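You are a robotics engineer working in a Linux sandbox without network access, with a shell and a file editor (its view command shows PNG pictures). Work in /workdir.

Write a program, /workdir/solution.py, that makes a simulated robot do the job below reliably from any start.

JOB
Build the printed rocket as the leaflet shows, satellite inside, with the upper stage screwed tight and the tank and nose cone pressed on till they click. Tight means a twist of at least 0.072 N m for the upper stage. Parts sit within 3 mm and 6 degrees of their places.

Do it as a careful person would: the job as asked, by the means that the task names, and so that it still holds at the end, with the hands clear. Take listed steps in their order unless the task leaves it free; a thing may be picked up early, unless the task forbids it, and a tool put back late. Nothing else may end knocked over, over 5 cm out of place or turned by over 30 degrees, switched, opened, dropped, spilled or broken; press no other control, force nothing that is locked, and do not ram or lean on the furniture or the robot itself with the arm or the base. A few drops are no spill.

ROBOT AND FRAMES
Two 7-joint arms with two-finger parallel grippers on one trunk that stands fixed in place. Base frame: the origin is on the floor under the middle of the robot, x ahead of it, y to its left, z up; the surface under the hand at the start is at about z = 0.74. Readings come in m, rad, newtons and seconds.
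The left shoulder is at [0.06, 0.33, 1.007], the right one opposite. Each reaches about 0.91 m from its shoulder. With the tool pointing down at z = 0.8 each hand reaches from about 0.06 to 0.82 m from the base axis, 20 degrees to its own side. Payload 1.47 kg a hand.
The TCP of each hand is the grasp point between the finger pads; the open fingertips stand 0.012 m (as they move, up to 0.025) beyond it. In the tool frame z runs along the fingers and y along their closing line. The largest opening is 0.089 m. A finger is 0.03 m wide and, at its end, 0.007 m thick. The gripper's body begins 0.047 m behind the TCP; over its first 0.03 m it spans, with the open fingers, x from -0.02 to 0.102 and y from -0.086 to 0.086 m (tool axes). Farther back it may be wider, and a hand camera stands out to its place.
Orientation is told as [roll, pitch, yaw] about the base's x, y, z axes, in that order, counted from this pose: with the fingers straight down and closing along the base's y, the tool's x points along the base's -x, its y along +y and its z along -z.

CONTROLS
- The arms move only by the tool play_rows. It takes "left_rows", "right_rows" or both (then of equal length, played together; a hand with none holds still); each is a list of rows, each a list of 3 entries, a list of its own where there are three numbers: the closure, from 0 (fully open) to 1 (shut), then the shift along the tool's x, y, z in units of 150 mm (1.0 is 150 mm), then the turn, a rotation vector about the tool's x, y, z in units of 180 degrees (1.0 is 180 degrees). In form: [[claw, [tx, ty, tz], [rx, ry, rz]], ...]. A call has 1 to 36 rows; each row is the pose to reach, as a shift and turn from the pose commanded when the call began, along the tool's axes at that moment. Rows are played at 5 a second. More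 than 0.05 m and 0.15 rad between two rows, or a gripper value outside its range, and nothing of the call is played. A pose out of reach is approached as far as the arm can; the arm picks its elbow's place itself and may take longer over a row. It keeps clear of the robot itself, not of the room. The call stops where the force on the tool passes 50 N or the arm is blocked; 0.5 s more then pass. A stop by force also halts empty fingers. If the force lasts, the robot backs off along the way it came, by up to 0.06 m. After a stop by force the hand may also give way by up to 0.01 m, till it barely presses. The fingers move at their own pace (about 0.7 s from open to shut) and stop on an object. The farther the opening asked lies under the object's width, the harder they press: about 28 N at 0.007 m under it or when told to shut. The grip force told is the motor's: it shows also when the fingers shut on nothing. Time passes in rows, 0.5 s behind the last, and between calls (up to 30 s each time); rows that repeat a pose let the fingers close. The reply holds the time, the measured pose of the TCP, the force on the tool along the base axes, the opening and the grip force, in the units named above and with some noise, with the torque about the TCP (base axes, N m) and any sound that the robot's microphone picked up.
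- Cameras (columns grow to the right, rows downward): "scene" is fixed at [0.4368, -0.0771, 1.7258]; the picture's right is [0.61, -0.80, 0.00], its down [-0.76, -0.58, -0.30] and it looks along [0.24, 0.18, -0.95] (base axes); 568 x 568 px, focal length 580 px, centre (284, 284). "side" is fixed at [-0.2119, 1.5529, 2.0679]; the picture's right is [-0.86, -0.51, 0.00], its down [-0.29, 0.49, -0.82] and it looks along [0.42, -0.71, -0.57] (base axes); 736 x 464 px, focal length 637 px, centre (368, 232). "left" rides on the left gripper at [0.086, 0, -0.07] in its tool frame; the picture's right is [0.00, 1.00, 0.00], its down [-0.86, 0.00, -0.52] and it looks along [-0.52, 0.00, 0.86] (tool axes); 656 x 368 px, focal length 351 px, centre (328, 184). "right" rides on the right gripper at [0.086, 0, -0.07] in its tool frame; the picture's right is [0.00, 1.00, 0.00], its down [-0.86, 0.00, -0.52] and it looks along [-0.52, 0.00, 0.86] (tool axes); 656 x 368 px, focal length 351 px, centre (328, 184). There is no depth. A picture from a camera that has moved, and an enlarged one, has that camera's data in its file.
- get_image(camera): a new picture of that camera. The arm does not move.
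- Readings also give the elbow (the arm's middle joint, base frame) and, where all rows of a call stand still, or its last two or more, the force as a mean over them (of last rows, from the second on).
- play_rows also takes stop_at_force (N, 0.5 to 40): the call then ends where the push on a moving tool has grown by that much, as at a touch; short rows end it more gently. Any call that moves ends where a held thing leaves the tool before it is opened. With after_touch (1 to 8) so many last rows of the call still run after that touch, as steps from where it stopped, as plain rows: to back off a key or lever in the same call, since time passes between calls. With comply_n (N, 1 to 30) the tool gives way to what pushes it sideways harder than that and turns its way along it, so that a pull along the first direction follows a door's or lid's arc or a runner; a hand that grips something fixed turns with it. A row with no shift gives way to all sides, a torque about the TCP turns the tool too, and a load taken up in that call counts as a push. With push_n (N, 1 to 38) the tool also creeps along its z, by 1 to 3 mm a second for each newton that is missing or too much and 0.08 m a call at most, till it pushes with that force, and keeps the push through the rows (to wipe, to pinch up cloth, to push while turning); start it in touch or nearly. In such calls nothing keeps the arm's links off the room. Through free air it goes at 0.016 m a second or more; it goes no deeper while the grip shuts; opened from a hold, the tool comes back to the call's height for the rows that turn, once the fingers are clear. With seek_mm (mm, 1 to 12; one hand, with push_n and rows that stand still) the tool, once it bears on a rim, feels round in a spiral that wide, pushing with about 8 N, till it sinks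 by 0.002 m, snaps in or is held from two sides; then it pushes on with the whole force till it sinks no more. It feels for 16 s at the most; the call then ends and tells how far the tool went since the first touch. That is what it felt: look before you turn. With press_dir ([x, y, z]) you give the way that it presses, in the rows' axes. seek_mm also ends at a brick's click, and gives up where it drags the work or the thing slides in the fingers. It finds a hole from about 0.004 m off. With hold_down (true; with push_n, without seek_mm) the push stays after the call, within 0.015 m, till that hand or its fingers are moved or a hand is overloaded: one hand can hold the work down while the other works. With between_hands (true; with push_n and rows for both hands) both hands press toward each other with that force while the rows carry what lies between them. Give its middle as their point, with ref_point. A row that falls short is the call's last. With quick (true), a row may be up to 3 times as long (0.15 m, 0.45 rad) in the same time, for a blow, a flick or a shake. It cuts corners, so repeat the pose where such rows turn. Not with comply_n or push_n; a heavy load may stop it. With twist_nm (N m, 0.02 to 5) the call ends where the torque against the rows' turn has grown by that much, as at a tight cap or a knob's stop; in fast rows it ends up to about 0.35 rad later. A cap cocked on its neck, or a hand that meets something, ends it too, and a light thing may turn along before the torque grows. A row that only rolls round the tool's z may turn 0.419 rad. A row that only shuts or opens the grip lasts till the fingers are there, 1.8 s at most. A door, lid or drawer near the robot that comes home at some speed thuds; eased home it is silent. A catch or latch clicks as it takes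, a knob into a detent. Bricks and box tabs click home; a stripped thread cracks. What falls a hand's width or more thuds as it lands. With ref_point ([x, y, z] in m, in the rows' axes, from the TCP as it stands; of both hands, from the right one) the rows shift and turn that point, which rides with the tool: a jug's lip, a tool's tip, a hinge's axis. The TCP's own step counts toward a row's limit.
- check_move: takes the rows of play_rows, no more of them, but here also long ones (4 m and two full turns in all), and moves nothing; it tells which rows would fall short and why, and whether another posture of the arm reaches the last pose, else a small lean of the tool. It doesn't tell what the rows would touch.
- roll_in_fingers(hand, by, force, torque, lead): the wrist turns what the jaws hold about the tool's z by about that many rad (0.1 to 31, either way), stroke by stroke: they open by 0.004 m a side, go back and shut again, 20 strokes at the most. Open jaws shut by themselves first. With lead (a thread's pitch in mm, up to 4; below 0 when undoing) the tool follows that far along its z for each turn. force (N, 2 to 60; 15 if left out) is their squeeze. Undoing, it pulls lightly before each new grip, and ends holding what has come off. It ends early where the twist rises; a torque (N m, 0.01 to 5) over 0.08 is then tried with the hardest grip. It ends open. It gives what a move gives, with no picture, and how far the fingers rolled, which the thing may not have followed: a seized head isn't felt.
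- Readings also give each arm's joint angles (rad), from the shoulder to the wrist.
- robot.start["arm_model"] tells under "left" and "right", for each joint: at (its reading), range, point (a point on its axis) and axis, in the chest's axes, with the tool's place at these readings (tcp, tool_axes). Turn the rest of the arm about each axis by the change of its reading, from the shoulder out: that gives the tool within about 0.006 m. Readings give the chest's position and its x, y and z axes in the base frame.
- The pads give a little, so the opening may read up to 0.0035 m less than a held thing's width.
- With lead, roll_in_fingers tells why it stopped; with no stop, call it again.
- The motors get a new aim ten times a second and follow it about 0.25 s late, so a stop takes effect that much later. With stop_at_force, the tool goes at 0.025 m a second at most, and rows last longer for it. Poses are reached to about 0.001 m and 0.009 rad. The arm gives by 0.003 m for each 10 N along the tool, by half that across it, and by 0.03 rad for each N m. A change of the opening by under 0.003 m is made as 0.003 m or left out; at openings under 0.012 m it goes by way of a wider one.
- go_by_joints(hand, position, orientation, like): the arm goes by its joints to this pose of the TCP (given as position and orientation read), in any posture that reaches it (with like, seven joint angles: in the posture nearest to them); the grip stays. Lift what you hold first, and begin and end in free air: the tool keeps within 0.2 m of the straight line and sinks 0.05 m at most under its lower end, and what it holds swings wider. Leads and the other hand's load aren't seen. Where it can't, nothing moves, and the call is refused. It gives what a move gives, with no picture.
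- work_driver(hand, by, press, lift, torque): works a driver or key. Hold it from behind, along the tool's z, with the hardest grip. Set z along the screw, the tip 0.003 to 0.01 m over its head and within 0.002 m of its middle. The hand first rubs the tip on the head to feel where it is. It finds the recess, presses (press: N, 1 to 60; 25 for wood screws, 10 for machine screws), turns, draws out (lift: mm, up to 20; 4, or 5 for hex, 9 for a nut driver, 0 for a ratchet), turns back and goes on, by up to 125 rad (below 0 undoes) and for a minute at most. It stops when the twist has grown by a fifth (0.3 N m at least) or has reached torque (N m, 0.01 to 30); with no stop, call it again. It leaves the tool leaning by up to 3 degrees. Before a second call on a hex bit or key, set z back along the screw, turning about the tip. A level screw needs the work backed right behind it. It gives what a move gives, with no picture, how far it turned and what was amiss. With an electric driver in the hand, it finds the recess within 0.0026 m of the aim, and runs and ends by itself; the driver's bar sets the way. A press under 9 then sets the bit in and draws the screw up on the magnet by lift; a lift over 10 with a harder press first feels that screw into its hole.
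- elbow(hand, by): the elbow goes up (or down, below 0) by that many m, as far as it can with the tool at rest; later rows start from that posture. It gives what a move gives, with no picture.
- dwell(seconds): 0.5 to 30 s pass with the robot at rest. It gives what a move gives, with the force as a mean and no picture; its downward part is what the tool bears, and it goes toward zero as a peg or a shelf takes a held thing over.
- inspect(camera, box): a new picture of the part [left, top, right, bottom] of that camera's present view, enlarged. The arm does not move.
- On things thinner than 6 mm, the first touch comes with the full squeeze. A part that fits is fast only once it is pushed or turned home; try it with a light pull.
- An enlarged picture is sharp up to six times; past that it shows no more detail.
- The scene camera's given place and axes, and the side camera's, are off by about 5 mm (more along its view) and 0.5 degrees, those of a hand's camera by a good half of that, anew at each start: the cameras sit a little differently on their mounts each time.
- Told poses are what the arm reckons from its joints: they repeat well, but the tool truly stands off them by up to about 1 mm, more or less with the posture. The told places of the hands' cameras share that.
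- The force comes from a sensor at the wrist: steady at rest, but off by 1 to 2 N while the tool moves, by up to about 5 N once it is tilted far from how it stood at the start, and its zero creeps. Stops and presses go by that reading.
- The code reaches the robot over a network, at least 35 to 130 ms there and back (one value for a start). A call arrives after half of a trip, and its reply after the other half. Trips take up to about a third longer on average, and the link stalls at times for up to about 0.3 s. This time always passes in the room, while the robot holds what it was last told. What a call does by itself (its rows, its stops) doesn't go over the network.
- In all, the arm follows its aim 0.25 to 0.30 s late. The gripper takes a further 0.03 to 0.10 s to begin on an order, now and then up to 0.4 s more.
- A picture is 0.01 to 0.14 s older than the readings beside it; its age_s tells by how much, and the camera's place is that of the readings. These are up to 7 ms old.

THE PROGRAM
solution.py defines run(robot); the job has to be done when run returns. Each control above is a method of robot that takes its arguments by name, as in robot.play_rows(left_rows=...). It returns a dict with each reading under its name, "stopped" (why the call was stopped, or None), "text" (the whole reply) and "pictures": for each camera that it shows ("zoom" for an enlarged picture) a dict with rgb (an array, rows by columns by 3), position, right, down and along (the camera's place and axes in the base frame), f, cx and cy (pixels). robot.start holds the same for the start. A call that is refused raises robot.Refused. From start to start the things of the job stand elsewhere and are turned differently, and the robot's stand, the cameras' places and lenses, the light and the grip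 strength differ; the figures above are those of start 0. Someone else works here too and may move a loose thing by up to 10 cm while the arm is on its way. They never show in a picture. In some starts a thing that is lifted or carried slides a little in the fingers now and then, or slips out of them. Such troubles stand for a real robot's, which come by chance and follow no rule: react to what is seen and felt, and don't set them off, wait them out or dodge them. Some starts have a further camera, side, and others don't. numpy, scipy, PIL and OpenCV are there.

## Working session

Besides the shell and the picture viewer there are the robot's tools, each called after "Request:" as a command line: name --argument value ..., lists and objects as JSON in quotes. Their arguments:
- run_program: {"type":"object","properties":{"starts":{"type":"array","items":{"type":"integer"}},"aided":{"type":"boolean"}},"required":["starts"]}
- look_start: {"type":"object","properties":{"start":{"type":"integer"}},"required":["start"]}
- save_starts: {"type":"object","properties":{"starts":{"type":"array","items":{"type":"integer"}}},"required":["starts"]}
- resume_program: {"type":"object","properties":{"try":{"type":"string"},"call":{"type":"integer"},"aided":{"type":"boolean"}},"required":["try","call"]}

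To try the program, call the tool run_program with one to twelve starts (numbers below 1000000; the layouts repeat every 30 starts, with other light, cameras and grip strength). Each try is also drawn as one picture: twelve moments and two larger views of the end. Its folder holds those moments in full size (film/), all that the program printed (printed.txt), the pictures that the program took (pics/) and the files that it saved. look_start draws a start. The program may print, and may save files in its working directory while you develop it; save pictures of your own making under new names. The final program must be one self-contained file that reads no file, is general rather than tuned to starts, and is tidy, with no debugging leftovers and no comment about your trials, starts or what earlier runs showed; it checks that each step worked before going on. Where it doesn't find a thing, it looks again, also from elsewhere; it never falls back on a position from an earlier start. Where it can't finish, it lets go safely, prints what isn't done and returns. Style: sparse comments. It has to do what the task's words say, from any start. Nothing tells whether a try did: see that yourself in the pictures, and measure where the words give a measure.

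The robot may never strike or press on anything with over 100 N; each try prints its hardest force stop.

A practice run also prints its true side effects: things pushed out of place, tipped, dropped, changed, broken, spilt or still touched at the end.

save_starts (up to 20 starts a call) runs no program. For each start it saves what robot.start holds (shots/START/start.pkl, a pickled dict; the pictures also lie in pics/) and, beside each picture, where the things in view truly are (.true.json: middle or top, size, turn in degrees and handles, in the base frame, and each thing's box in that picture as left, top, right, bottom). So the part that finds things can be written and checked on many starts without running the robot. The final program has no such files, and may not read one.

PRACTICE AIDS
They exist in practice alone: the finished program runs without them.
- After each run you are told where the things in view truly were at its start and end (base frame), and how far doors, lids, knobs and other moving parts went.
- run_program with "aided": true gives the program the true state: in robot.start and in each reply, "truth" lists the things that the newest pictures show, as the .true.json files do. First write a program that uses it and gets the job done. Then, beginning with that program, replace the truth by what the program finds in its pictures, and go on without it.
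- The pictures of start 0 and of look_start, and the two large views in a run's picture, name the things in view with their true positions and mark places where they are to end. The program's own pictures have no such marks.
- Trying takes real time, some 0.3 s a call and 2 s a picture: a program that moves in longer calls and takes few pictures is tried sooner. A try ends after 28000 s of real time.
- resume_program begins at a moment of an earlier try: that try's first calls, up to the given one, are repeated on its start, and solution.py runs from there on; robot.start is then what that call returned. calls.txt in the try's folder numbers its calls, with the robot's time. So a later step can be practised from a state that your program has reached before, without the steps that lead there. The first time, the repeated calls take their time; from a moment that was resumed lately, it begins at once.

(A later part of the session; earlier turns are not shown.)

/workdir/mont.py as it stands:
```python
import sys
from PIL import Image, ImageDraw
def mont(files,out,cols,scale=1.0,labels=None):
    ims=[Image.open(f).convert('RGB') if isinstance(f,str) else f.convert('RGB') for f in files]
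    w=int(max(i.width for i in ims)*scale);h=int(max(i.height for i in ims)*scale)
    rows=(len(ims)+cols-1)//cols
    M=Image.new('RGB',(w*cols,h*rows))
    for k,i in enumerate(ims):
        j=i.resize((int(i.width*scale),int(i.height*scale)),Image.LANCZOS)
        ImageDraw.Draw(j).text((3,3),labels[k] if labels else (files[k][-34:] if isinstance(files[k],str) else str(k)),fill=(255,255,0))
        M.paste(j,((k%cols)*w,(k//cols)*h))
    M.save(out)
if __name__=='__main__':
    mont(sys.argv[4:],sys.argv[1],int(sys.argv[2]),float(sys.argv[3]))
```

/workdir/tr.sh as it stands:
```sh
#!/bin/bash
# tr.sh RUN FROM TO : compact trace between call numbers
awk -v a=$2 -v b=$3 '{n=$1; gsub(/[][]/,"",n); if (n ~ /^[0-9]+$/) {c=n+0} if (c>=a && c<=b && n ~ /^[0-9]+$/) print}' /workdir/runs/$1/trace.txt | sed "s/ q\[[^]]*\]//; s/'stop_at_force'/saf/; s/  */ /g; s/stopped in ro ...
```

```bash
cd /workdir && cat runs/030_start2/log.txt | cut -c1-220 | tail -70; cat dev/off.py; cat dev/lib.py; cat dev/t_mc.py
```

```text
[150 402s] detect 0.2s
[152 404s] detect 0.1s
[155 409s] detect 0.1s
[157 412s] detect 0.1s
[160 417s] detect 2.3s
[162 422s] detect 0.2s
[164 425s] detect 2.2s
[166 430s] detect 2.6s
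[169 438s] detect 7.0s
[171 447s] detect 5.4s
[180 479s] DRAG fin tilt 0 got [ -4.1  -15.13  -0.69] 0
[205 528s] passed fin [30.5  0.  46.4][-179.8   -7.9  180. ]
[213 549s] seat fin True 0.61 [-3.28  0.26  8.43] 2.0
[215 552s] seat fin True 0.72 [-2.98  0.11 11.1 ] 3.0
[217 557s] seat fin True 0.72 [-0.21  0.64  0.06] 0.4
[217 557s] MOUNTED fin 9.1 1.6 -> 1.6
[220 566s] detect 2.4s
[222 571s] detect 2.7s
[225 578s] detect 5.8s
[227 587s] detect 7.0s
[230 599s] detect 0.2s
[232 603s] detect 0.1s
[234 604s] detect 0.1s
[236 607s] detect 0.1s
[239 611s] detect 0.1s
[241 614s] detect 0.2s
[244 619s] detect 2.9s
[246 625s] detect 2.8s
[248 630s] detect 1.9s
[250 634s] detect 2.2s
[253 642s] detect 4.7s
[255 649s] detect 4.1s
[255 649s] !! found no fin
[257 656s] detect 2.1s tra0.77 tra0.76
[258 656s] detect 11.8s nos0.58 boo0.75 boo0.75
[259 656s] detect 5.5s tan0.84 sat0.82 upp0.67 col0.75
[260 656s] detect 0.2s
[261 656s] detect 0.2s
[262 656s] detect 0.2s
[263 656s] detect 0.2s
[264 656s] detect 0.2s
[265 656s] detect 0.2s
[266 656s] detect 2.6s
[267 656s] detect 4.6s
[268 656s] detect 0.2s
[269 656s] detect 0.2s
[271 693s] detect 2.6s
[273 698s] detect 2.1s
[276 705s] detect 5.9s
[278 713s] detect 8.2s
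[281 727s] detect 0.1s
[283 730s] detect 0.2s
[285 733s] detect 0.2s
[287 736s] detect 0.2s
[290 741s] detect 0.2s
[292 744s] detect 0.2s
[295 750s] detect 2.4s
[297 755s] detect 2.8s
[299 760s] detect 2.8s
[301 765s] detect 2.0s
[304 772s] detect 7.3s
[306 782s] detect 5.3s
[306 782s] !! found no fin
[308 790s] detect 2.2s tra0.76 tra0.76
[309 790s] detect 10.1s fin0.88 boo0.76 boo0.74
[310 790s] detect 4.1s tan0.85 nos0.88 sat0.81 upp0.67 col0.75
[329 838s] passed fin [28.4  0.1 46.8][-179.7   -0.  -180. ]
[336 857s] seat fin True 0.56 [-2.18  0.33  4.39] 0.7
[339 867s] seat fin True 0.79 [-0.15  0.03  0.39] 0.1
[339 867s] MOUNTED fin 0.2 -> 0.2
"""restore a saved job state offline"""
from lib import *
import base64, lib
def job(path):
    st = pickle.load(open(path,'rb'))
    class R: pass
    robot=R()
    pics = {n: dict(position=np.zeros(3), right=EX, down=EY, along=EZ, f=f, cx=c[0] + .5, cy=c[1] + .5, rgb=np.zeros((*sz[::-1], 3))) for n, (f, c, sz) in zip(('left', 'right'), st['lens'])}
    robot.start = {**st['readings'], 'pictures': pics}
    j = Job(robot)
    j.trays = [furnished(Thing(TRAY, T)) for T in st['trays']]; j.loose = [Thing(KINDS[k], T) for k, T in st['loose']]
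    j.mounted = [(KINDS[k], T) for k, T in st['mounted']]; j.back, j.scene_offset = st['back'], st['off']
    if st['rocket'] is not None:
        j.rocket = Thing(STAND, st['rocket'])
        for k, T in j.mounted: j.rocket.mesh = j.rocket.mesh.joined(k.mesh, T)
    for a, d in zip(j.arms, st['arms']):
        vars(a).update(d); a.load = a.load and KINDS[a.load]
    return j
import glob,sys,os,pickle
sys.path.insert(0,'/workdir')
for _f in sorted(glob.glob('/workdir/src/s*.py')):
    if os.path.basename(_f)[1]<=os.environ.get('UPTO','9'): exec(compile(open(_f).read(),_f,'exec'))
from mont import mont
from PIL import Image
np.set_printoptions(precision=3,suppress=True,linewidth=200)
def overlay(view,items,up=1,others=(),crop=None):
    im=np.ascontiguousarray((255*np.clip((view.rgb-4)/255*1.2,0,1)**.7).astype('uint8'))
    im=cv2.resize(im,None,fx=up,fy=up,interpolation=cv2.INTER_CUBIC)
    for it in items:
        mesh,T=it[:2]
        pts,n,_=view.outline(mesh,T,45,others)
        if not len(pts): continue
        px=view.project(apply(T,pts)); slack=max(.7,.25*MM*view.scale(apply(T,mesh.middle)))
        off,clear=view.edges(px,n,slack)
        for p,o,c in zip(px,off,clear):
            cv2.circle(im,tuple(np.round(((p+.5)*up-.5)*16).astype(int)),9,(0,255,0) if abs(o)<slack and c>.2 else (255,0,255),-1,cv2.LINE_AA,4)
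        if len(it)>2: cv2.putText(im,it[2],tuple((px.mean(0)*up).astype(int)),0,.4,(0,255,255))
    return Image.fromarray(im)
def rectify(v,T,ax,a,b,res=.1):
    A,B=np.meshgrid(np.arange(*a,res),np.arange(*b,res)); P=np.zeros(A.shape+(3,)); P[...,ax[0]]=A*MM; P[...,ax[1]]=B*MM
    im=cv2.remap(v.rgb,v.project(apply(T,P)).astype(np.float32),None,cv2.INTER_CUBIC); im=np.ascontiguousarray((255*np.clip(im/255.,0,1)**.6).astype('uint8'))
    for x in range(int(a[0]),int(a[1]),5):
        u=int((x-a[0])/res); cv2.line(im,(u,0),(u,1000),(0,120,255),1); cv2.putText(im,str(x),(u,12),0,.35,(255,255,255))
    for x in range(int(b[0]),int(b[1]),5):
        u=int((x-b[0])/res); cv2.line(im,(0,u),(1000,u),(0,120,255),1); cv2.putText(im,str(x),(0,u),0,.35,(255,255,255))
    return Image.fromarray(im)
def show(T):
    return f"{np.round(T[:3,3]*1e3,2)} {np.round(Rotation.from_matrix(T[:3,:3]).as_euler('ZYZ' if T[2,2]<.99 else 'xyz',degrees=True),2)}"
KINDS={k.name:k for k in [STAND,TRAY,*KIT]} if 'KIT' in globals() else {}
def load(run,n):
    import glob as _g
    d=pickle.load(open(_g.glob(f'/workdir/runs/{run}/v{n:03d}.pkl')[0],'rb'))
    v=View(d['picture'],*d['args'])
    arm=min(d['arms'],key=lambda a:norm(a[0][:3,3]-v.T[:3,3]))
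    if norm(arm[0][:3,3]-v.T[:3,3])<.2: v.blockers=[(finger_mesh(round(arm[1]/MM)),arm[0])]
    v.arm=arm; v.things=[Thing(KINDS[k],T) for k,T in d['things']]
    return v
"""Monte-Carlo: is there a plan for a dropped part?"""
from off import *
import time
def states(kind):
    out=[]
    for f in sorted(glob.glob('/workdir/runs/02[67]_*/s[0-9]*.pkl')):
        st=pickle.load(open(f,'rb')); n=len(st['mounted'])
        if n<len(STEPS) and STEPS[n].kind is kind and st['rocket'] is not None and not any(a['load'] for a in st['arms']) and any(k==kind.name for k,_ in st['loose']): out.append(f)
    return out
def sample(kind,rng,files):
    f=files[rng.integers(len(files))]; j=job(f)
    th=min([t for t in j.loose if t.kind is kind],key=lambda t:norm(t.middle-j.rocket.middle)); home=th.middle
    sp=Space([t for t in j.trays+j.things if t is not th],j.back)
    def free(T):
        p=apply(T,th.mesh.points)
        if sp.tree.query(apply(T,th.mesh.middle)+EZ*.004)[0]<.007 or sp.tree.query(apply(T,th.mesh.middle*.7)+EZ*.004)[0]<.007: return False
        return sp.tree.query(p)[0].min()>1.8*MM and sp.above_floor(p)>-.5*MM and sp.inside(p)>0
    while True:
        u=rng.uniform(0,.8)**1.5; p=home*(1-u)+j.site*u+rng.normal(0,.04,3); p[2]=j.floor(p)
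        rest=kind.rests[rng.integers(1,min(len(kind.rests),3))] if kind not in (COLLAR,) else kind.rests[rng.integers(2)]
        T=set_on(p,kind.mesh,turn(EZ,rng.uniform(0,7))@rest)
        if free(T): break
    if rng.random()<.5:
        d=turn(EZ,rng.uniform(0,7))[:3,0]*.002
        for _ in range(30):
            if not free(pose(d)@T): break
            T=pose(d)@T
    th.T=T; step=STEPS[len(j.mounted)]
    places, space = [j.rocket.T @ seat for seat in step.seats], Space([j.rocket], 9)
    def usable(arm, G, width):
        return G[2, 2] < -0.7 and any(j.reachable_places(arm, G, width, places, hover_over(step), space))
    return f,j,th,usable
if __name__=='__main__':
  for name in sys.argv[2:]:
    kind=KINDS[name.replace('_',' ')]; files=states(kind); ok=dr=0; N=int(sys.argv[1]); t0=time.time(); bad=[]
    for i in range(N):
        f,j,th,usable=sample(kind,np.random.default_rng(i),files)
        try: r=j.plan_pick(j.nearer_arm(th.middle),th,usable)
        except Setback: r=None
        ok+=r is not None; dr+=r is not None and r[1].hold.point is None
        if r is None:
            sp=Space([t for t in j.trays+j.things if t is not th],j.back)
            bad.append(f"{i}:{np.round(th.middle[:2],2)}g{len(grasps(j.arms[0],th,drag_poses(th),sp,-EZ))}")
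    print(name,ok,'drags',dr,N,f'{(time.time()-t0)/N:.1f}s',*bad,flush=True)
```

```bash
cd /workdir && grep -n "detect" runs/030_start23/log.txt | tail -22 | cut -c1-200; grep -n "nose cone" runs/030_start23/trace.txt | cut -c1-160 | head -20; grep -n "nose cone" runs/030_start7/trace.txt | cut -c1-160 | head -20; grep -h "nos0" runs/0{26,27,28,29,30}_*/log.txt | grep -o "nos0\.[0-9]*" | sort | uniq -c | tr '\n' ' '
```

```text
41:[114 298s] detect 0.2s
42:[115 298s] detect 0.2s
43:[116 298s] detect 2.3s fin0.73
44:[117 298s] detect 0.2s
45:[118 298s] detect 7.4s
46:[119 298s] detect 0.2s
47:[120 298s] detect 0.2s
48:[122 338s] detect 2.7s fin0.58
64:[163 435s] detect 0.1s
66:[165 441s] detect 2.2s tra0.84 tra0.77
67:[166 441s] detect 8.3s nos0.53 boo0.76 boo0.77
68:[167 441s] detect 10.1s tan0.89 sat0.84 upp0.69 col0.78
69:[168 441s] detect 0.2s
70:[169 441s] detect 0.2s
71:[170 441s] detect 0.2s
72:[171 441s] detect 0.2s
73:[172 441s] detect 0.2s
74:[173 441s] detect 0.2s
75:[174 441s] detect 6.0s
76:[175 441s] detect 0.2s
77:[176 441s] detect 0.2s
78:[178 477s] detect 2.0s fin0.62
17:      nose cone 0.61 [ 680.1 -213.3  758.8] [ 673.1 -186.6  769.1][-75.2 110.6   1.4]
74:      nose cone 0.61 [ 673.2 -209.   758.7] [ 666.1 -182.3  769. ][-75.2 110.6  -0.2]
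112:      nose cone 0.53 [772.2 183.3 763. ] [752.2 205.  761.8][-47.3  87.8   0.3]
168:      nose cone 0.53 [772.5 183.3 763. ] [752.5 204.9 761.6][-47.3  87.4   0.3]
225:[155] refind nose cone False
227:[157] refind nose cone False
229:[159] refind nose cone False
231:[161] refind nose cone 0.69 moved [-4.18 -4.28  1.3 ] 2.1 [748.2 200.6 763.9][-47.   89.3   1.1]
239:      nose cone 0.53 [772.5 183.3 763. ] [752.6 205.  761.6][-47.3  87.3   0.3]
260:[180] refind nose cone False
262:[182] refind nose cone False
264:[184] refind nose cone False
266:[186] refind nose cone False
268:[188] refind nose cone False
270:[190] refind nose cone False
272:[192] refind nose cone False
17:      nose cone 0.63 [ 629.9 -228.3  757.1] [ 620.1 -202.7  767.9][-68.9 111.6   2.5]
66:      nose cone 0.66 [607.1 269.2 762.6] [594.9 242.4 761.9][65.4 88.6  0.7]
129:      nose cone 0.65 [613.1 255.4 763.2] [586.5 268.2 762.2][-25.7  87.9  -0.2]
167:[117] refind nose cone False
178:      nose cone 0.59 [596.4 217.7 762.4] [566.9 217.3 761.4][ 0.7 88.1  0.3]
222:      nose cone 0.66 [584.  211.9 762.3] [598.6 237.5 763.1][-119.9   91.6   -3.3]
281:[202] refind nose cone False
      4 nos0.51       3 nos0.52       4 nos0.53       2 nos0.54       3 nos0.55       1 nos0.56       3 nos0.57       3 nos0.58       3 nos0.59       6 nos0.60       8 nos0.61       8 nos0.62       6 nos0.63      13 nos0.64      12 nos0.65      10 nos0.66       1 nos0.67      11 nos0.69       4 nos0.70       4 nos0.71       3 nos0.72       7 nos0.73       5 nos0.74       7 nos0.75       1 nos0.77       4 nos0.78       3 nos0.79       6 nos0.80       2 nos0.81       3 nos0.82       4 nos0.87      10 nos0.88       4 nos0.89       2 nos0.90       2 nos0.91 
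```

```bash
cd /workdir && ./tr.sh 030_start10 161 226 200
```

```text
 162 383.3 l play [611.1 292.9 862.7][ 0.1 0. -90.2] w61.1 F[ 0.5 -0.3 0.4] 
 163 386.1 l go_b [617.8 266.7 808.8][ -1.9 -0.5 165.5] w61.1 F[ 0.1 -0.3 0.4] 
[164] grip fin [635.4 288.8 747. ][166.1 89.1 88.8] G [23.5 21.1 13. ][-90. 90. 0.] 61
 165 389.5 l play {saf: 5} [617.5 268.7 768.2][ -1.4 -0.6 166.1] w61.1 F[ 0.1 -0.3 0.5] 
 166 391.3 l play [617.7 268.6 768.7][ -0.8 -0.8 166.1] w46.4 F[ 0.1 -0.1 3. ] 
 167 392.7 l play {saf: 8} [618.1 268.5 787.9][ -0.9 -0.8 166.1] w46.4 F[0.3 0. 0.6] 
[168] load fin 0.80 slid [ 0.19 0.29 -0.29] [ 0.75 0.96 -0.23]
 169 396.7 l go_b [550.1 0.2 880.3][108.4 48.8 153.2] w46.4 F[-1.2 -0.1 -0.9] 
[170] load fin 0.75 slid [ 0.04 0.81 -0.04] [0.19 0.16 0.22]
 171 401.1 l go_b [398. 205.8 785. ][ 0.1 0.1 -149.8] w46.4 F[ 0.1 -0.5 0.6] 
 172 404.1 l play {saf: 3} [398.4 205.9 765.3][ 0.1 0.1 -149.8] w46.4 F[ 0.1 -0.2 0.7] STOP 12 
 173 405.1 l play [398.1 206. 765.2][ 0.1 0.1 -149.8] w58.4 F[ 0.1 -0.3 0.5] 
 174 406.1 l play [397.1 205.9 815.2][ 0.1 0.1 -150.3] w58.4 F[ 0.3 -0.2 0.4] 
 175 407.1 l play [397.3 205.8 815.1][ 0.1 0. -150.3] w61.5 F[ 0.4 -0.1 0.3] 
 176 407.9 l play [398.9 203.3 804.7][ -1.3 1. -149.9] w61.5 F[ 0. -0.3 0.4] 
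[177] refind fin 0.83 moved [-0.04 0.39 -0.08] 1.5 [398.1 232.1 744. ][-149.5 89.6 88.6]
[177] grip fin [398.1 232.1 744. ][-149.5 89.6 88.6] G [23.5 21.1 13. ][-90. 90. 0.] 61
 178 411.0 l play {saf: 5} [399.2 204.6 764. ][ -1.4 -0.2 -149.7] w61.5 F[-0.1 -0.4 0.6] 
 179 412.6 l play [398.4 204.8 764.9][ -1.5 -0.5 -149.5] w46.4 F[-0.1 -0.3 0.6] 
 180 414.0 l play {saf: 8} [399. 204.3 784.1][ -1.5 -0.5 -149.5] w46.4 F[ 0.2 -0.3 0.3] 
[181] load fin 0.79 slid [0.27 0.68 0.17] [ 1.13 0.83 -0.07]
 182 418.0 l go_b [549.8 0. 880.1][108.3 48.7 153.2] w46.4 F[-1.1 0.2 -0.9] 
[183] load fin 0.70 slid [-0.12 0.28 -0.01] [0.29 0.16 0.1 ]
[184] load fin 0.69 slid [0.14 0.09 0.03] [-0.08 -0.06 -0.05]
 185 424.5 l go_b [396.9 205.3 785.7][ 0.1 0.1 -150.1] w46.4 F[ 0.3 -0.5 0.6] 
 186 427.5 l play {saf: 3} [396.9 205.3 765.6][ 0.1 0. -150.1] w46.4 F[ 0.1 -0.2 1.2] STOP 12 
 187 428.5 l play [396.9 205.3 765.6][ 0.1 0. -150.1] w58.4 F[ 0.2 -0.2 0.6] 
 188 429.5 l play [396.8 204.9 815.9][ 0.1 0.1 -150. ] w58.4 F[ 0.2 -0.2 0.9] 
 189 431.0 l play [396.9 204.8 815.8][ 0. 0. -150.] w61.5 F[ 0.1 -0.1 0.5] 
 190 431.8 l play [398.1 202.7 805.3][ -1.3 0.7 -150. ] w61.5 F[ 0.1 -0.1 0.5] 
[191] refind fin 0.83 moved [ 0.03 -0.39 -0.37] 1.5 [397.8 231.4 744.1][-149.7 89.7 88.5]
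[191] grip fin [397.8 231.4 744.1][-149.7 89.7 88.5] G [23.5 21.1 13. ][-90. 90. 0.] 61
 192 434.8 l play {saf: 5} [398.2 204.8 764.1][ -1.6 0. -149.4] w61.5 F[ 0.2 -0.3 0.7] 
 193 436.4 l play [398.8 204.4 764.9][ -1.5 0. -149.5] w46.4 F[ 0.3 -0.1 1. ] 
 194 437.8 l play {saf: 8} [398.1 204.4 784.3][ -1.5 0. -149.5] w46.4 F[0.1 0.1 0.7] 
[195] load fin 0.81 slid [0.13 0.98 0.04] [ 0.78 0.48 -0.37]
 196 442.0 l go_b [550.2 -0.1 880.4][109. 48.6 152.6] w46.4 F[-1.1 0. -0.9] 
[197] load fin 0.68 slid [-0.09 0.17 0.22] [-0.09 -0.02 0.09]
 198 446.9 l go_b [398. 206.1 785.3][ 0. -0.1 -150.2] w46.4 F[ 0.1 -0.1 0.5] 
 199 449.9 l play {saf: 3} [398.4 206.1 765.4][ 0. -0.1 -150.2] w46.4 F[0.1 0.1 0.9] STOP 12 
 200 450.9 l play [398.5 206.1 765.3][ 0. -0.1 -150.2] w58.4 F[0.1 0. 0.7] 
 201 451.9 l play [397.5 205.8 814.9][ 0.1 0. -150.2] w58.4 F[0.1 0.3 0.4] 
 202 452.9 l play [397.7 205.6 815.2][ 0.1 -0.1 -149.7] w61.5 F[0.2 0.1 0.7] 
 203 453.7 l play [399.2 203.9 806. ][ -0.6 0.1 -149.7] w61.5 F[0. 0. 0.7] 
[204] refind fin 0.83 moved [-0.25 -0.11 -0.67] 1.1 [397.7 231.8 743.6][-149.5 89.5 88.7]
[204] grip fin [397.7 231.8 743.6][-149.5 89.5 88.7] G [23.5 21.1 13. ][-90. 90. 0.] 61
 205 457.0 l play {saf: 5} [398.8 204.1 763.8][ -1.5 -0.4 -149.4] w61.5 F[0.1 0. 0.9] 
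 206 458.7 l play [398.6 205. 764.8][ -1.3 -0.3 -149.5] w46.4 F[0. 0.1 3.6] 
 207 460.1 l play {saf: 8} [398.4 205. 783.5][ -1.6 -0.5 -149.5] w46.4 F[0. 0. 0.3] 
[208] load fin 0.78 slid [ 0.36 0.78 -0.05] [0.71 0.48 0. ]
 209 465.4 l go_b [550.2 0.3 880.5][108.5 48.5 153. ] w46.4 F[-1.2 0.2 -0.8] 
[210] load fin 0.70 slid [0.05 0.21 0.07] [-0.05 0.07 -0.03]
[211] load fin 0.69 slid [-0.07 -0.15 0.09] [0.05 0.05 0.09]
 212 470.5 l play [550.1 0.3 880.5][108.5 48.5 153. ] w46.4 F[-1.2 0.1 -0.8] 
[213] load fin 0.70 slid [-0. 0.09 0.06] [-0.01 0.01 -0.07]
[214] load fin 0.71 slid [-0. -0.01 0. ] [-0.04 -0.03 0.01]
 215 476.1 l play [550.2 0.2 879.1][109. 48.5 153. ] w46.4 F[-1.3 0.3 -0.6] 
[216] load fin 0.72 slid [ 0.11 -0.04 -0.07] [-0.13 -0.13 -0.03]
 217 479.0 r play [ 330.1 -450. 1029.9][ 0.2 0. 68.8] w10.7 F[ 0.1 -0.3 -0.1] 
 218 481.3 r go_b [551.4 -66.3 917.8][-98.2 45. 109.3] w10.7 F[-1.3 -0.3 1.1] 
[219] grip fin [536.9 -4.6 848.2][-108.7 48.6 116. ] G [28.5 0. 46.6][180. 0. 180.] 11
 220 482.6 r play [542.6 -66.7 914.9][-108.3 48.9 115.8] w10.7 F[-1.1 -0.5 0.6] 
 221 485.0 r play {saf: 5} [552.5 -38.1 888. ][-109. 48.7 116.2] w10.7 F[-1.1 -0.4 0.7] 
 222 486.0 r play [552.8 -38.5 887.8][-109.1 48.6 116.2] w4.0 F[-0.2 -1.4 0.9] 
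 223 487.0 l play [549.2 -0.3 880.2][109.1 48.6 152.9] w58.4 F[-1.1 -0.1 -0.8] 
 224 488.0 l play [537.3 35. 912.7][109.2 48.6 152.8] w58.4 F[-1.3 0. -0.6] 
 225 490.6 l go_b [ 329.1 450.4 1029.6][ 0.4 -0.2 -68.8] w58.4 F[ 0.1 -0.2 0.5] 
 226 497.6 r go_b [439.4 -1. 871.2][ 0.1 -0.4 0.1] w4.0 F[ 0.2 -0.2 -0.1] 
```

```bash
cd /workdir && ./tr.sh 030_start25 113 275 170 | grep -v "^\[.*\] load"
```

```text
[113] refind booster 0.63 moved [ 1.14 -0.06 -0.96] 0.6 [702. 74.7 743.2][-0.1 -0.1 -5.5]
[113] refind booster 0.58 moved [ 1.12 0.39 -0.44] 0.7 [710.1 164.8 744. ][ 0.1 -0.2 -5.1]
 114 263.5 l play [649. 139.9 861.5][ 0. -0.1 30.1] w60.8 F[ 0.3 0.4 -0.4] 
 115 267.4 l go_b [653.8 158.2 860.1][ 5. -11.4 -179.1] w60.8 F[ 0.2 0.6 -0.2] 
 116 268.6 l play [653.1 157. 820.4][ 4.6 -11.2 -179.1] w60.8 F[ 0.2 0.6 -0.1] 
 118 270.2 l play [653.5 157.6 860.3][ 4.6 -11.1 -179.1] w60.8 F[ 0.1 0.6 -0.2] 
 119 273.2 l go_b [659.3 133.4 865. ][-0.2 -0.1 59.9] w60.8 F[0.1 0.4 0. ] 
 121 275.4 l go_b [648.2 152. 865.1][-0.2 -0.1 -0.1] w60.8 F[ 0.5 0.5 -0.4] 
[122] refind booster 0.69 moved [-0.56 -0.26 0.46] 0.4 [709.6 164.4 744.4][-0.1 -0.2 -4.7]
 123 290.5 l play [648.2 152. 865. ][-0.2 -0.1 0. ] w14.0 F[ 0.4 0.4 -0.3] 
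 124 291.9 l go_b [669.7 152.7 858.6][ 0. 0.1 30.4] w14.0 F[ 0.1 0.7 -0.2] 
[125] refind booster 0.56 moved [-0.73 0.01 0.53] 0.1 [701.2 74.7 743.7][ 0. -0.1 -5.6]
 126 309.5 l play [669.5 152.5 858.4][ 0. 0.1 30.2] w0.0 F[ 0.1 0.7 -0.1] 
 127 315.5 l play {saf: 3} [670.2 153.3 784.3][ 0. 0.1 30.2] w0.0 F[0.6 0.6 0.1] STOP 27 
 128 317.9 l play {'push_n': 5, 'press_dir': [np.float64(-0.0019999986666669337), np.float64(1.0842021724855044e-19), np.float64(0.9999980000006667)]} [647.5 118.2 775.8]
 129 318.9 l play [645.4 118.4 831.8][-0.1 0. 30.2] w0.0 F[ 0.1 0.7 -0.2] 
[130] refind fin 0.51 moved [24.2 13.77 1.32] 6.1 [647.9 155.9 760.5][ -1.1 101.7 -87.6]
 131 322.4 l play [644.9 118.6 831.1][-0. 0.1 29.9] w57.2 F[ 0.2 0.4 -0.4] 
 132 324.2 l play [644.6 117.9 855.1][-0. 0.1 29.9] w57.2 F[ 0.3 0.6 -0.3] 
 133 325.7 l go_b [675.2 137.6 857.4][10.2 6.3 46. ] w57.2 F[ 0. 0. -0.3] 
 134 326.7 l play [675. 138.2 816.8][10.4 6.3 46. ] w57.2 F[0.6 0.7 0. ] 
[135] refind fin 0.74 moved [ 2.27 1.27 -3.64] 5.8 [650.8 156.9 759.7][ -0.9 103.1 -81.9]
[135] refind booster 0.64 moved [-4.42 -1.22 0.31] 14.7 [696.7 74.7 744. ][-0.1 0. 9.2]
 136 337.0 l play [674.9 138.3 816.7][10.4 6.3 46. ] w14.4 F[ 0.2 0.8 -0.2] 
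 137 338.5 l go_b [671.2 133.4 826.5][ 0. 0. 59.] w14.4 F[ 0.3 0.6 -0.4] 
[138] refind fin 0.74 moved [ 0.43 0.5 -1.1 ] 3.9 [651.5 156.9 760.5][ -0.3 104.3 -78.1]
[138] refind booster 0.70 moved [-0.21 0.18 0.52] 0.1 [696.5 74.9 744.6][-0. -0. 9.3]
 139 351.6 l play [671. 133.4 826.5][-0.1 0. 58.9] w0.0 F[ 0.2 0.6 -0.4] 
 140 355.7 l play {saf: 3} [672. 133.4 778.7][-0.1 0. 59.9] w0.0 F[0.4 0.3 1.7] 
 141 357.5 l play {'push_n': 5, 'press_dir': [np.float64(-0.0), np.float64(0.0009999998333333417), np.float64(0.9999995000000418)]} [648.5 118.6 778.4][-0.2 -0.2 59.9] w0
 142 358.9 l play [647.5 118.5 835.1][-0. 0.1 59.9] w0.0 F[ 0.3 0.8 -0.4] 
[143] refind fin 0.72 moved [ 6.42 7.11 -0.37] 1.3 [632.9 149. 760.1][ -0.1 105.1 -78.9]
 144 361.1 l play [647.4 118.5 834.8][-0. 0.1 59.9] w61.2 F[ 0.2 0.5 -0.5] 
 145 364.6 l go_b [642.6 114.5 814.5][ -36.9 18.7 -144.6] w61.2 F[ 0.4 0.5 -0.4] 
[146] refind fin 0.64 moved [0.04 0.44 0.19] 9.1 [633.8 147.8 764.7][ 2. 108.1 -70. ]
 147 370.0 l go_b [631. 126.4 858.8][ 0.1 -0.2 0. ] w61.2 F[ 0.2 0.4 -0.3] 
[148] refind booster 0.57 moved [-22.51 -7.46 0.18] 0.6 [687.1 157. 744.6][-0. -0.2 -5.3]
 149 379.4 l play [631.1 126.6 858.9][ 0.1 -0.2 0.1] w6.4 F[ 0.2 0.5 -0.3] 
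 150 381.5 l go_b [655.9 125.7 818.1][-0. -0.1 60.3] w6.4 F[ 0.3 0.6 -0.4] 
[151] refind booster 0.72 moved [-18.43 -7.58 -0.14] 0.1 [678. 67.4 744.4][0. 0. 9.2]
 152 391.9 l play [655.7 125.7 818.2][ 0. -0.1 60.1] w6.4 F[ 0.3 0.6 -0.3] 
 153 393.7 l play [655.6 126.1 875.3][-0.1 -0.1 60.1] w6.4 F[0.7 0.1 0. ] 
 154 397.6 l go_b [630.3 127.3 875.3][179.6 33.9 -0.2] w6.4 F[ 0.9 0.3 -0.9] 
 155 398.9 l go_b [630.5 127.7 815. ][179.6 34. -0.2] w6.4 F[ 0.8 -0.6 -0.3] 
[156] refind booster 0.72 moved [0.46 0.28 0.13] 0.2 [678.4 67.6 744.5][-0. 0.2 9.1]
[156] refind booster 0.66 moved [ 0.44 0.05 -0.04] 0.2 [687.5 157.1 744.6][ 0.1 -0.1 -5.4]
 157 411.7 l play [630.2 127.8 815.3][179.6 33.9 -0.2] w0.0 F[ 0.8 0. -0.8] 
 158 415.7 l play {saf: 3} [654.5 125.8 780.6][-179.7 34. -0.3] w0.0 F[ 0.8 -0.2 -0.2] STOP 17 
 159 417.5 l play {'push_n': 5, 'press_dir': [np.float64(-0.5588513375881274), np.float64(0.003317062591702432), np.float64(0.8292612251707683)]} [664.5 97.6 772.5][-179.
 160 419.3 l play [630.5 96.2 820.3][-179.7 33.9 -0.3] w0.0 F[ 0.7 0.2 -0.7] 
[161] refind fin 0.86 moved [-8.67 19.68 4.91] 7.2 [636.2 141.6 754.5][ -6.8 97. -83.9]
 162 427.4 l play [630.5 96.2 820.3][-179.7 34. -0.3] w14.0 F[ 0.7 0.1 -0.8] 
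 163 428.9 l play [629.3 95.6 877.6][-179.8 33.8 -0.3] w14.0 F[ 0.4 0.1 -0.9] 
 164 430.8 l go_b [655.4 116. 879.8][ 0.1 0. -96.6] w14.0 F[ 0.5 0.6 -0.6] 
 165 432.1 l play [654.9 115.7 821.5][ 0.1 0.1 -96.7] w14.0 F[ 0.6 0.7 -0.8] 
[166] refind fin 0.89 moved [-0.53 0.92 -1.04] 9.0 [635.7 143.1 748.7][ -8. 89.2 -88.2]
[166] refind booster 0.73 moved [ 0.52 -8.2 0. ] 1.2 [687.8 148.6 744.5][-0.2 0.1 -6.6]
 167 435.1 l play [655. 115.5 822.3][ 0.1 0.1 -96.7] w58.8 F[ 0.4 0.7 -0.4] 
 168 436.3 l play [655.1 114.9 867.2][ 0.1 0.1 -96.7] w58.8 F[ 0.5 0.8 -1.1] 
 169 437.6 l go_b [628.5 298.8 867. ][ -0.3 4.1 -59.8] w58.8 F[ 0.3 0.2 -0.5] 
 170 438.8 l play [629. 298.9 806.4][ -0.4 4.2 -60. ] w58.8 F[ 0.5 0.4 -0.4] 
[171] refind fin 0.87 moved [ 0.55 0.04 -0.29] 2.5 [649.3 308.9 743.5][-150.4 89.1 88.2]
[171] grip fin [649.3 308.9 743.5][-150.4 89.1 88.2] G [-6. 21.3 22.5][-90. 90. -90.] 59
 172 440.6 l play [628.6 302.5 806.5][ -0.6 1.6 -60.4] w58.8 F[ 0.4 0.8 -0.3] 
 173 443.0 l play {saf: 5} [627.6 302.4 765.4][ -0.6 1.6 -60.4] w58.8 F[ 0.4 0.7 -0.2] 
 174 445.0 l play [627.3 302.5 765.3][ -0.7 1.8 -60.4] w45.2 F[ 0.4 0.8 -0.2] 
 175 446.4 l play {saf: 8} [626.9 302.5 785.5][ -0.7 1.8 -60.4] w45.2 F[ 0.3 0.8 -0.4] 
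 177 449.7 l play [627.4 301.7 845.7][ -0.7 1.8 -60.4] w45.2 F[ 0.3 0.7 -0.2] 
 178 452.2 l go_b [550.3 0. 880.6][ 108.4 48.5 -117. ] w45.2 F[ 0.8 0.6 -0.3] 
 180 455.5 r play [ 330.4 -449.1 1030.1][ 0. -0.1 68.9] w18.5 F[0. 0.1 0. ] 
 181 457.9 r go_b [571. -67.8 927.5][-108.3 48.3 116.3] w18.5 F[-0.2 -0.7 -1. ] 
[182] grip fin [566.6 0.8 855. ][-108.5 48.7 115.6] G [28.5 0. 46.6][180. 0. 180.] 18
 183 461.8 r play {saf: 5} [581.8 -33.3 894.5][-108.4 48.4 115.5] w18.5 F[-0.3 -0.5 -0.9] 
 184 463.0 r play [581.9 -33.2 894.7][-108.1 48.4 115.5] w4.0 F[-0.3 -0.5 -0.8] 
 185 464.0 l play [550.4 0.1 880.4][ 108.7 48.5 -117. ] w57.2 F[0.9 0.4 0. ] 
 186 465.0 l play [538.3 35.4 913.1][ 108.7 48.4 -117. ] w57.2 F[ 0.5 0.3 -0.2] 
 187 467.5 l go_b [ 330.3 450.2 1030.1][ 0.2 -0.4 -68.9] w57.2 F[ 0. 0.9 -0.5] 
 188 472.8 r go_b [391.3 -50.1 870.4][ -0.2 0.3 -89.8] w4.0 F[0. 0.2 0. ] 
[189] rocket 0.82 moved [-0.1 -0.1 0.5][-0. -0. -0.]
 190 476.1 r play {saf: 3} [391.6 -44.5 864.9][ 0.1 0.1 -89.8] w4.0 F[0.1 0. 0.1] 
[190] before [ 0.5 0.2 49.8][ 0. -0.1 0.1]
 191 483.1 r play {saf: 3} [390.9 -43.4 817.9][ 0.2 0. -89.9] w4.0 F[ 0.3 1.5 -0.1] STOP 32 
[191] felt True [-0.5 -0.4 2.7][ 0.1 -0.3 -0. ] F [ 0.3 1.5 -0.1]
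[191] before [-0.5 -0.4 2.7][ 0.1 -0.3 -0. ]
 192 485.4 r play {saf: 8} [391.6 -43.5 816.3][ 0.2 0.3 -89.8] w4.0 F[0.3 1.4 0.4] STOP 8 
[192] felt True [-0.6 0.3 1.3][0.2 0. 0.1] F [0.3 1.4 0.4]
 193 486.4 r play [390.9 -44.4 816.1][ 0.2 0.3 -89.8] w16.0 F[-0.1 0.3 0.1] 
 194 487.4 r play [390.5 -44.4 865.7][ 0.3 0.3 -89.8] w16.0 F[-0.3 0.3 -0.1] 
[195] rocket 0.81 moved [0.3 0.1 0.4][0. 0. 0.]
 196 502.0 r go_b [ 329.1 -450.3 1029.8][ 0.1 -0.2 68.7] w16.0 F[-0.2 0.2 0.1] 
 197 503.2 l play [ 330.4 450.2 1030.1][ 0. -0.1 -68.9] w14.4 F[ 0.3 0.6 -0.6] 
 198 506.2 l go_b [631.4 119.6 854.6][172.1 34.3 0. ] w14.4 F[ 0.7 0.1 -0.7] 
 199 507.6 l go_b [630.7 119.7 814.6][171.9 34.3 0.2] w14.4 F[ 0.9 0.3 -0.6] 
[200] refind fin 0.77 moved [ 0.35 -0.34 -0.64] 3.3 [636.1 142.7 749.3][ -8.1 88.9 -84.9]
[200] refind booster 0.73 moved [ 0.14 -8.36 0.03] 0.8 [678.6 59.1 744.6][-0. 0.1 8.3]
[200] refind booster 0.66 moved [ 0.59 -0.25 0.17] 0.5 [688.5 148.5 744.7][-0. 0. -6.1]
 201 521.5 l play [630.8 119.9 814.6][172.2 34.1 -0.2] w0.0 F[ 0.6 0.1 -0.7] 
 202 525.7 l play {saf: 3} [657.2 116.1 777.7][172.2 34.1 -0.2] w0.0 F[ 0.7 0.2 -0.4] STOP 17 
 203 527.4 l play {'push_n': 5, 'press_dir': [np.float64(-0.560508754498744), np.float64(0.001656295893481402), np.float64(0.8281468425431441)]} [671.6 91.2 777.5][172.3 
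 204 528.7 l play [637.8 96. 823.2][172.2 34.1 -0.2] w0.0 F[ 0.6 0.2 -0.8] 
[205] refind fin 0.84 moved [-1.58 0.88 0.51] 2.9 [649.8 118.8 749.8][ -8.7 90.9 -86.9]
 206 532.3 l play [637.9 95.7 822.9][172.2 34.1 -0.2] w52.0 F[ 0.7 0.2 -0.8] 
 207 537.1 l play {saf: 9} [638.2 96.7 922.9][172.2 34.1 -0.2] w52.0 F[ 0.9 0.3 -0.8] 
 208 539.4 l go_b [672.5 107.6 850.5][ -0.9 3.1 -98.6] w52.0 F[-0.6 0.9 -0.5] 
 209 540.4 l play [672.3 108.2 810.1][ -1. 3.1 -98.7] w52.0 F[ 0.7 0.6 -0.4] 
[210] refind fin 0.60 moved [-0.08 0.13 -0.7 ] 3.3 [649.5 118.8 749. ][ -8.2 88.5 -84.8]
 211 542.5 l play [671.7 108.3 850.1][ -1. 3.1 -98.7] w52.0 F[ 0.3 0.6 -0.6] 
 212 544.8 l go_b [ 330.3 449.6 1030. ][ 0.1 -0.1 -68.9] w52.0 F[ 0.5 0.9 -0.5] 
 216 565.2 l play [ 330.5 449.7 1029.9][ 0. -0.1 -69. ] w14.0 F[ 0.5 0.4 -0.2] 
 217 568.6 l go_b [667.8 93.2 848.7][ -0.1 -0.2 -69.5] w14.0 F[ 0.3 0.5 -0.5] 
[218] refind fin 0.75 moved [-0.14 0.99 3.56] 9.7 [649.1 119.9 750.8][ -8.6 88.7 -87.5]
[218] refind booster 0.69 moved [ 0.39 0.15 -0.1 ] 0.9 [688.1 148.3 744.3][-0.2 -0. -6.2]
 219 572.1 l play [667.8 93.2 848.7][ -0.1 -0.2 -70. ] w52.0 F[ 0.3 0.5 -0.5] 
 220 573.5 l go_b [668.9 111.1 812.6][ 1.3 2.3 -98.7] w52.0 F[ 0.4 0.8 -0.3] 
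[221] refind fin 0.87 moved [ 0.29 -1.15 -2.89] 1.3 [649.4 118.8 747.8][ -8.8 87.5 -86.8]
[221] refind booster 0.67 moved [ 0.08 0.12 -0.18] 0.2 [688.1 148.4 744.2][-0.1 -0. -6.4]
[221] grip fin [649.4 118.8 747.8][ -8.8 87.5 -86.8] G [ 4. -21.3 22.5][90. 90. 90.] 52
 222 577.6 l play [667.9 107.9 812.6][ 2.5 3.2 -98.5] w52.0 F[ 0.4 0.5 -0.4] 
 223 580.1 l play {saf: 5} [669.6 110.8 769.4][ 2.4 3.2 -98.5] w52.0 F[ 0.2 0.7 -0.4] 
 224 581.6 l play [669.5 110.8 769.7][ 2.4 3.2 -98.5] w45.2 F[ 0.2 0.7 -0.3] 
 225 583.0 l play {saf: 8} [669.7 110.5 790.1][ 2.5 3.2 -98.5] w45.2 F[ 0.6 0.7 -0.6] 
 227 587.0 l go_b [668.7 110.7 843.5][ 2.4 3.2 -98.5] w45.2 F[ 0.5 0.5 -0.5] 
 228 588.7 l go_b [665.4 112.9 846.7][ 2.5 3.2 -99.5] w45.2 F[ 0.3 0.4 -0.4] 
 229 589.9 l play [672.7 126.7 855.4][ 2.4 3.2 -99.5] w57.6 F[ 0.3 0.6 -0.5] 
 230 592.4 l go_b [ 329.5 450. 1029.6][ -0.1 0. -68.8] w57.6 F[-0.2 0.9 -0.6] 
 234 612.8 l play [ 330.1 450.3 1029.6][ 0. 0. -68.8] w13.7 F[ 0.3 0.6 -0.2] 
 235 616.3 l go_b [649.4 91.4 838.5][ 0. -0.1 -68.8] w13.7 F[ 0.3 0.8 -0.2] 
 236 617.9 l play [649.6 89.6 817.7][ 0. 0. -68.8] w13.7 F[ 0.2 0.7 -0.3] 
[237] refind fin False
 238 619.6 l play [638. 108.9 856.2][ 0.1 0.1 -60. ] w13.7 F[ 0.2 0.6 -0.2] 
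[239] refind booster 0.70 moved [ 0.47 -0.01 0.02] 0.8 [688.2 148.2 744.5][-0.1 -0. -6.1]
 240 626.9 l play [638.2 108.5 855.9][ 0.1 0. -60. ] w13.7 F[ 0.3 0.6 -0.3] 
 241 627.9 l play [649.7 89.7 817. ][ 0. 0.1 -68.4] w13.7 F[0.3 0.4 0.1] 
[242] refind booster 0.69 moved [ 0.18 0.31 -0.57] 0.0 [688.4 148.5 743.9][-0.2 -0.1 -6.1]
 243 635.0 l play [649.6 89.7 816.5][ -0.1 0.1 -68.3] w0.0 F[ 0.2 0.5 -0.3] 
 244 638.9 l play {saf: 3} [649.6 90.1 773.8][ -0.1 0.2 -68.3] w0.0 F[0.5 0.5 0.4] STOP 16 
 245 639.9 l play {'push_n': 5, 'press_dir': [np.float64(-0.002999995500002025), np.float64(0.0019999896666796834), np.float64(0.9999935000130415)]} [640.7 90.2 773.9][ 0
 246 641.1 l play [639.9 90.8 829.9][ 0.2 0. -68.3] w0.0 F[ 0.3 0.6 -0.5] 
[247] refind fin 0.63 moved [-0.43 0.28 4.79] 10.0 [620.2 117.5 751.4][ -7.9 91.5 -93.4]
 248 645.0 l play [640.1 90.6 831. ][ 0.2 0. -68.3] w59.2 F[ 0.2 0.4 -0.3] 
 249 646.6 l go_b [643.6 113.7 812.4][ -1.6 -3.4 -97.7] w59.2 F[ 0.3 0.3 -0.2] 
[250] refind fin 0.76 moved [ 0.76 0.06 -3.65] 6.1 [620.8 117.5 749.3][ -7.5 89.4 -87.7]
[250] refind booster 0.73 moved [-0.21 -0.24 0.24] 0.1 [688.2 148.1 744.2][-0.3 -0.1 -6.1]
 251 650.6 l play [643.5 113.5 812.5][ -1.6 -3.4 -97.7] w59.2 F[ 0.2 0.5 -0.1] 
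 252 651.5 l play [642.5 117. 841.5][ 0.7 2.2 -97.7] w59.2 F[-0.5 1. -0.1] 
[253] refind fin 0.89 moved [-0.14 -0.26 -0.92] 0.8 [620.7 117.2 747.9][ -7.5 89. -88.4]
[253] refind booster 0.70 moved [-0.08 0.81 0.43] 0.3 [688. 149. 744.6][-0.1 0. -6.3]
 254 655.8 l play [642.5 117. 841.5][ 0.7 2.3 -97.7] w59.2 F[ 0.2 0.6 -0.4] 
 255 656.9 l play [641.1 108.3 808.9][ 1. 1.6 -97.7] w59.2 F[ 0.4 0.7 -0.3] 
[256] refind fin 0.87 moved [-0.25 -0.42 0.17] 0.5 [620.5 116.8 748.3][ -7.6 89.4 -88.2]
[256] refind booster 0.68 moved [-0.1 -0.57 -0.19] 0.1 [688. 148.4 744.4][-0.2 -0. -6.3]
 257 661.0 l play [640.9 108.6 808.9][ 1. 1.6 -97.7] w59.2 F[ 0.3 0.8 -0.6] 
 258 662.1 l play [642.3 117.6 840.4][ 0.5 1.9 -97.2] w59.2 F[ 0.2 0.8 -0.5] 
[259] refind fin 0.86 moved [ 0.31 -0.11 -0.1 ] 0.2 [620.8 116.7 748.1][ -7.6 89.4 -88.4]
[259] refind booster 0.70 moved [0.2 0.07 0.15] 0.1 [688.2 148.5 744.5][-0.1 -0. -6.3]
 260 665.7 l play [642.3 117.3 840.3][ 0.5 1.9 -97.2] w59.2 F[ 0. 0.8 -0.6] 
 261 666.8 l play [642.2 108. 809.9][ 0.8 1.7 -97.7] w59.2 F[0.1 0.6 0.2] 
[262] refind fin 0.88 moved [-0.2 0.07 -0.13] 0.3 [620.5 116.7 748.1][ -7.5 89.5 -88.2]
[262] refind booster 0.73 moved [-0.15 -0.03 -0.31] 0.0 [688. 148.5 744.2][-0.2 -0. -6.4]
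[262] grip fin [620.5 116.7 748.1][ -7.5 89.5 -88.2] G [ 4. -21.3 22.5][90. 90. 90.] 59
 263 672.4 l play {saf: 5} [641.5 109.2 768.3][ 0.7 1.7 -97.6] w59.2 F[-0.1 0.6 -0.3] 
 264 674.2 l play [641.7 109. 769.6][ 0.5 1.8 -97.7] w44.9 F[-0.1 0.6 -0.1] 
 265 675.6 l play {saf: 8} [641.7 109.1 788.9][ 0.5 1.8 -97.7] w44.9 F[ 0.1 0.8 -0.7] 
 267 679.9 l go_b [406.7 209.5 786.1][ -0.1 0. -149.9] w44.9 F[ 0.1 0.6 -0.6] 
 268 682.9 l play {saf: 3} [406.5 209.4 765.9][ -0.1 -0.1 -149.9] w44.9 F[0.1 0.5 0.4] STOP 12 
 269 683.9 l play [406.5 209.4 765.9][ -0.2 -0.1 -149.9] w57.2 F[ 0. 0.6 -0.2] 
 270 684.9 l play [406.2 209.5 816.1][ -0.1 0. -149.9] w57.2 F[-0.2 1. -0.6] 
 271 686.3 l play [406.5 209.4 815.9][ -0.2 -0.1 -149.9] w57.2 F[-0.1 0.8 -0.4] 
 272 687.2 l play [414.8 215.3 805. ][ 0.3 0.1 -149.4] w57.2 F[-0.1 0.7 -0.5] 
[273] refind fin 0.83 moved [-0.56 -0.42 -0.42] 1.4 [398.2 231. 744. ][-59.5 89.6 -88.5]
[273] grip fin [398.2 231. 744. ][-59.5 89.6 -88.5] G [ -6. -21.3 22.5][90. 90. 90.] 59
 274 690.5 l play {saf: 5} [414.6 214.2 765.6][ 0.2 1.2 -149.3] w57.2 F[-0.1 0.8 -0.1] 
 275 692.0 l play [414.7 214. 765.4][ 0.6 1.4 -149.4] w44.9 F[-0.2 0.7 -0.1] 
```

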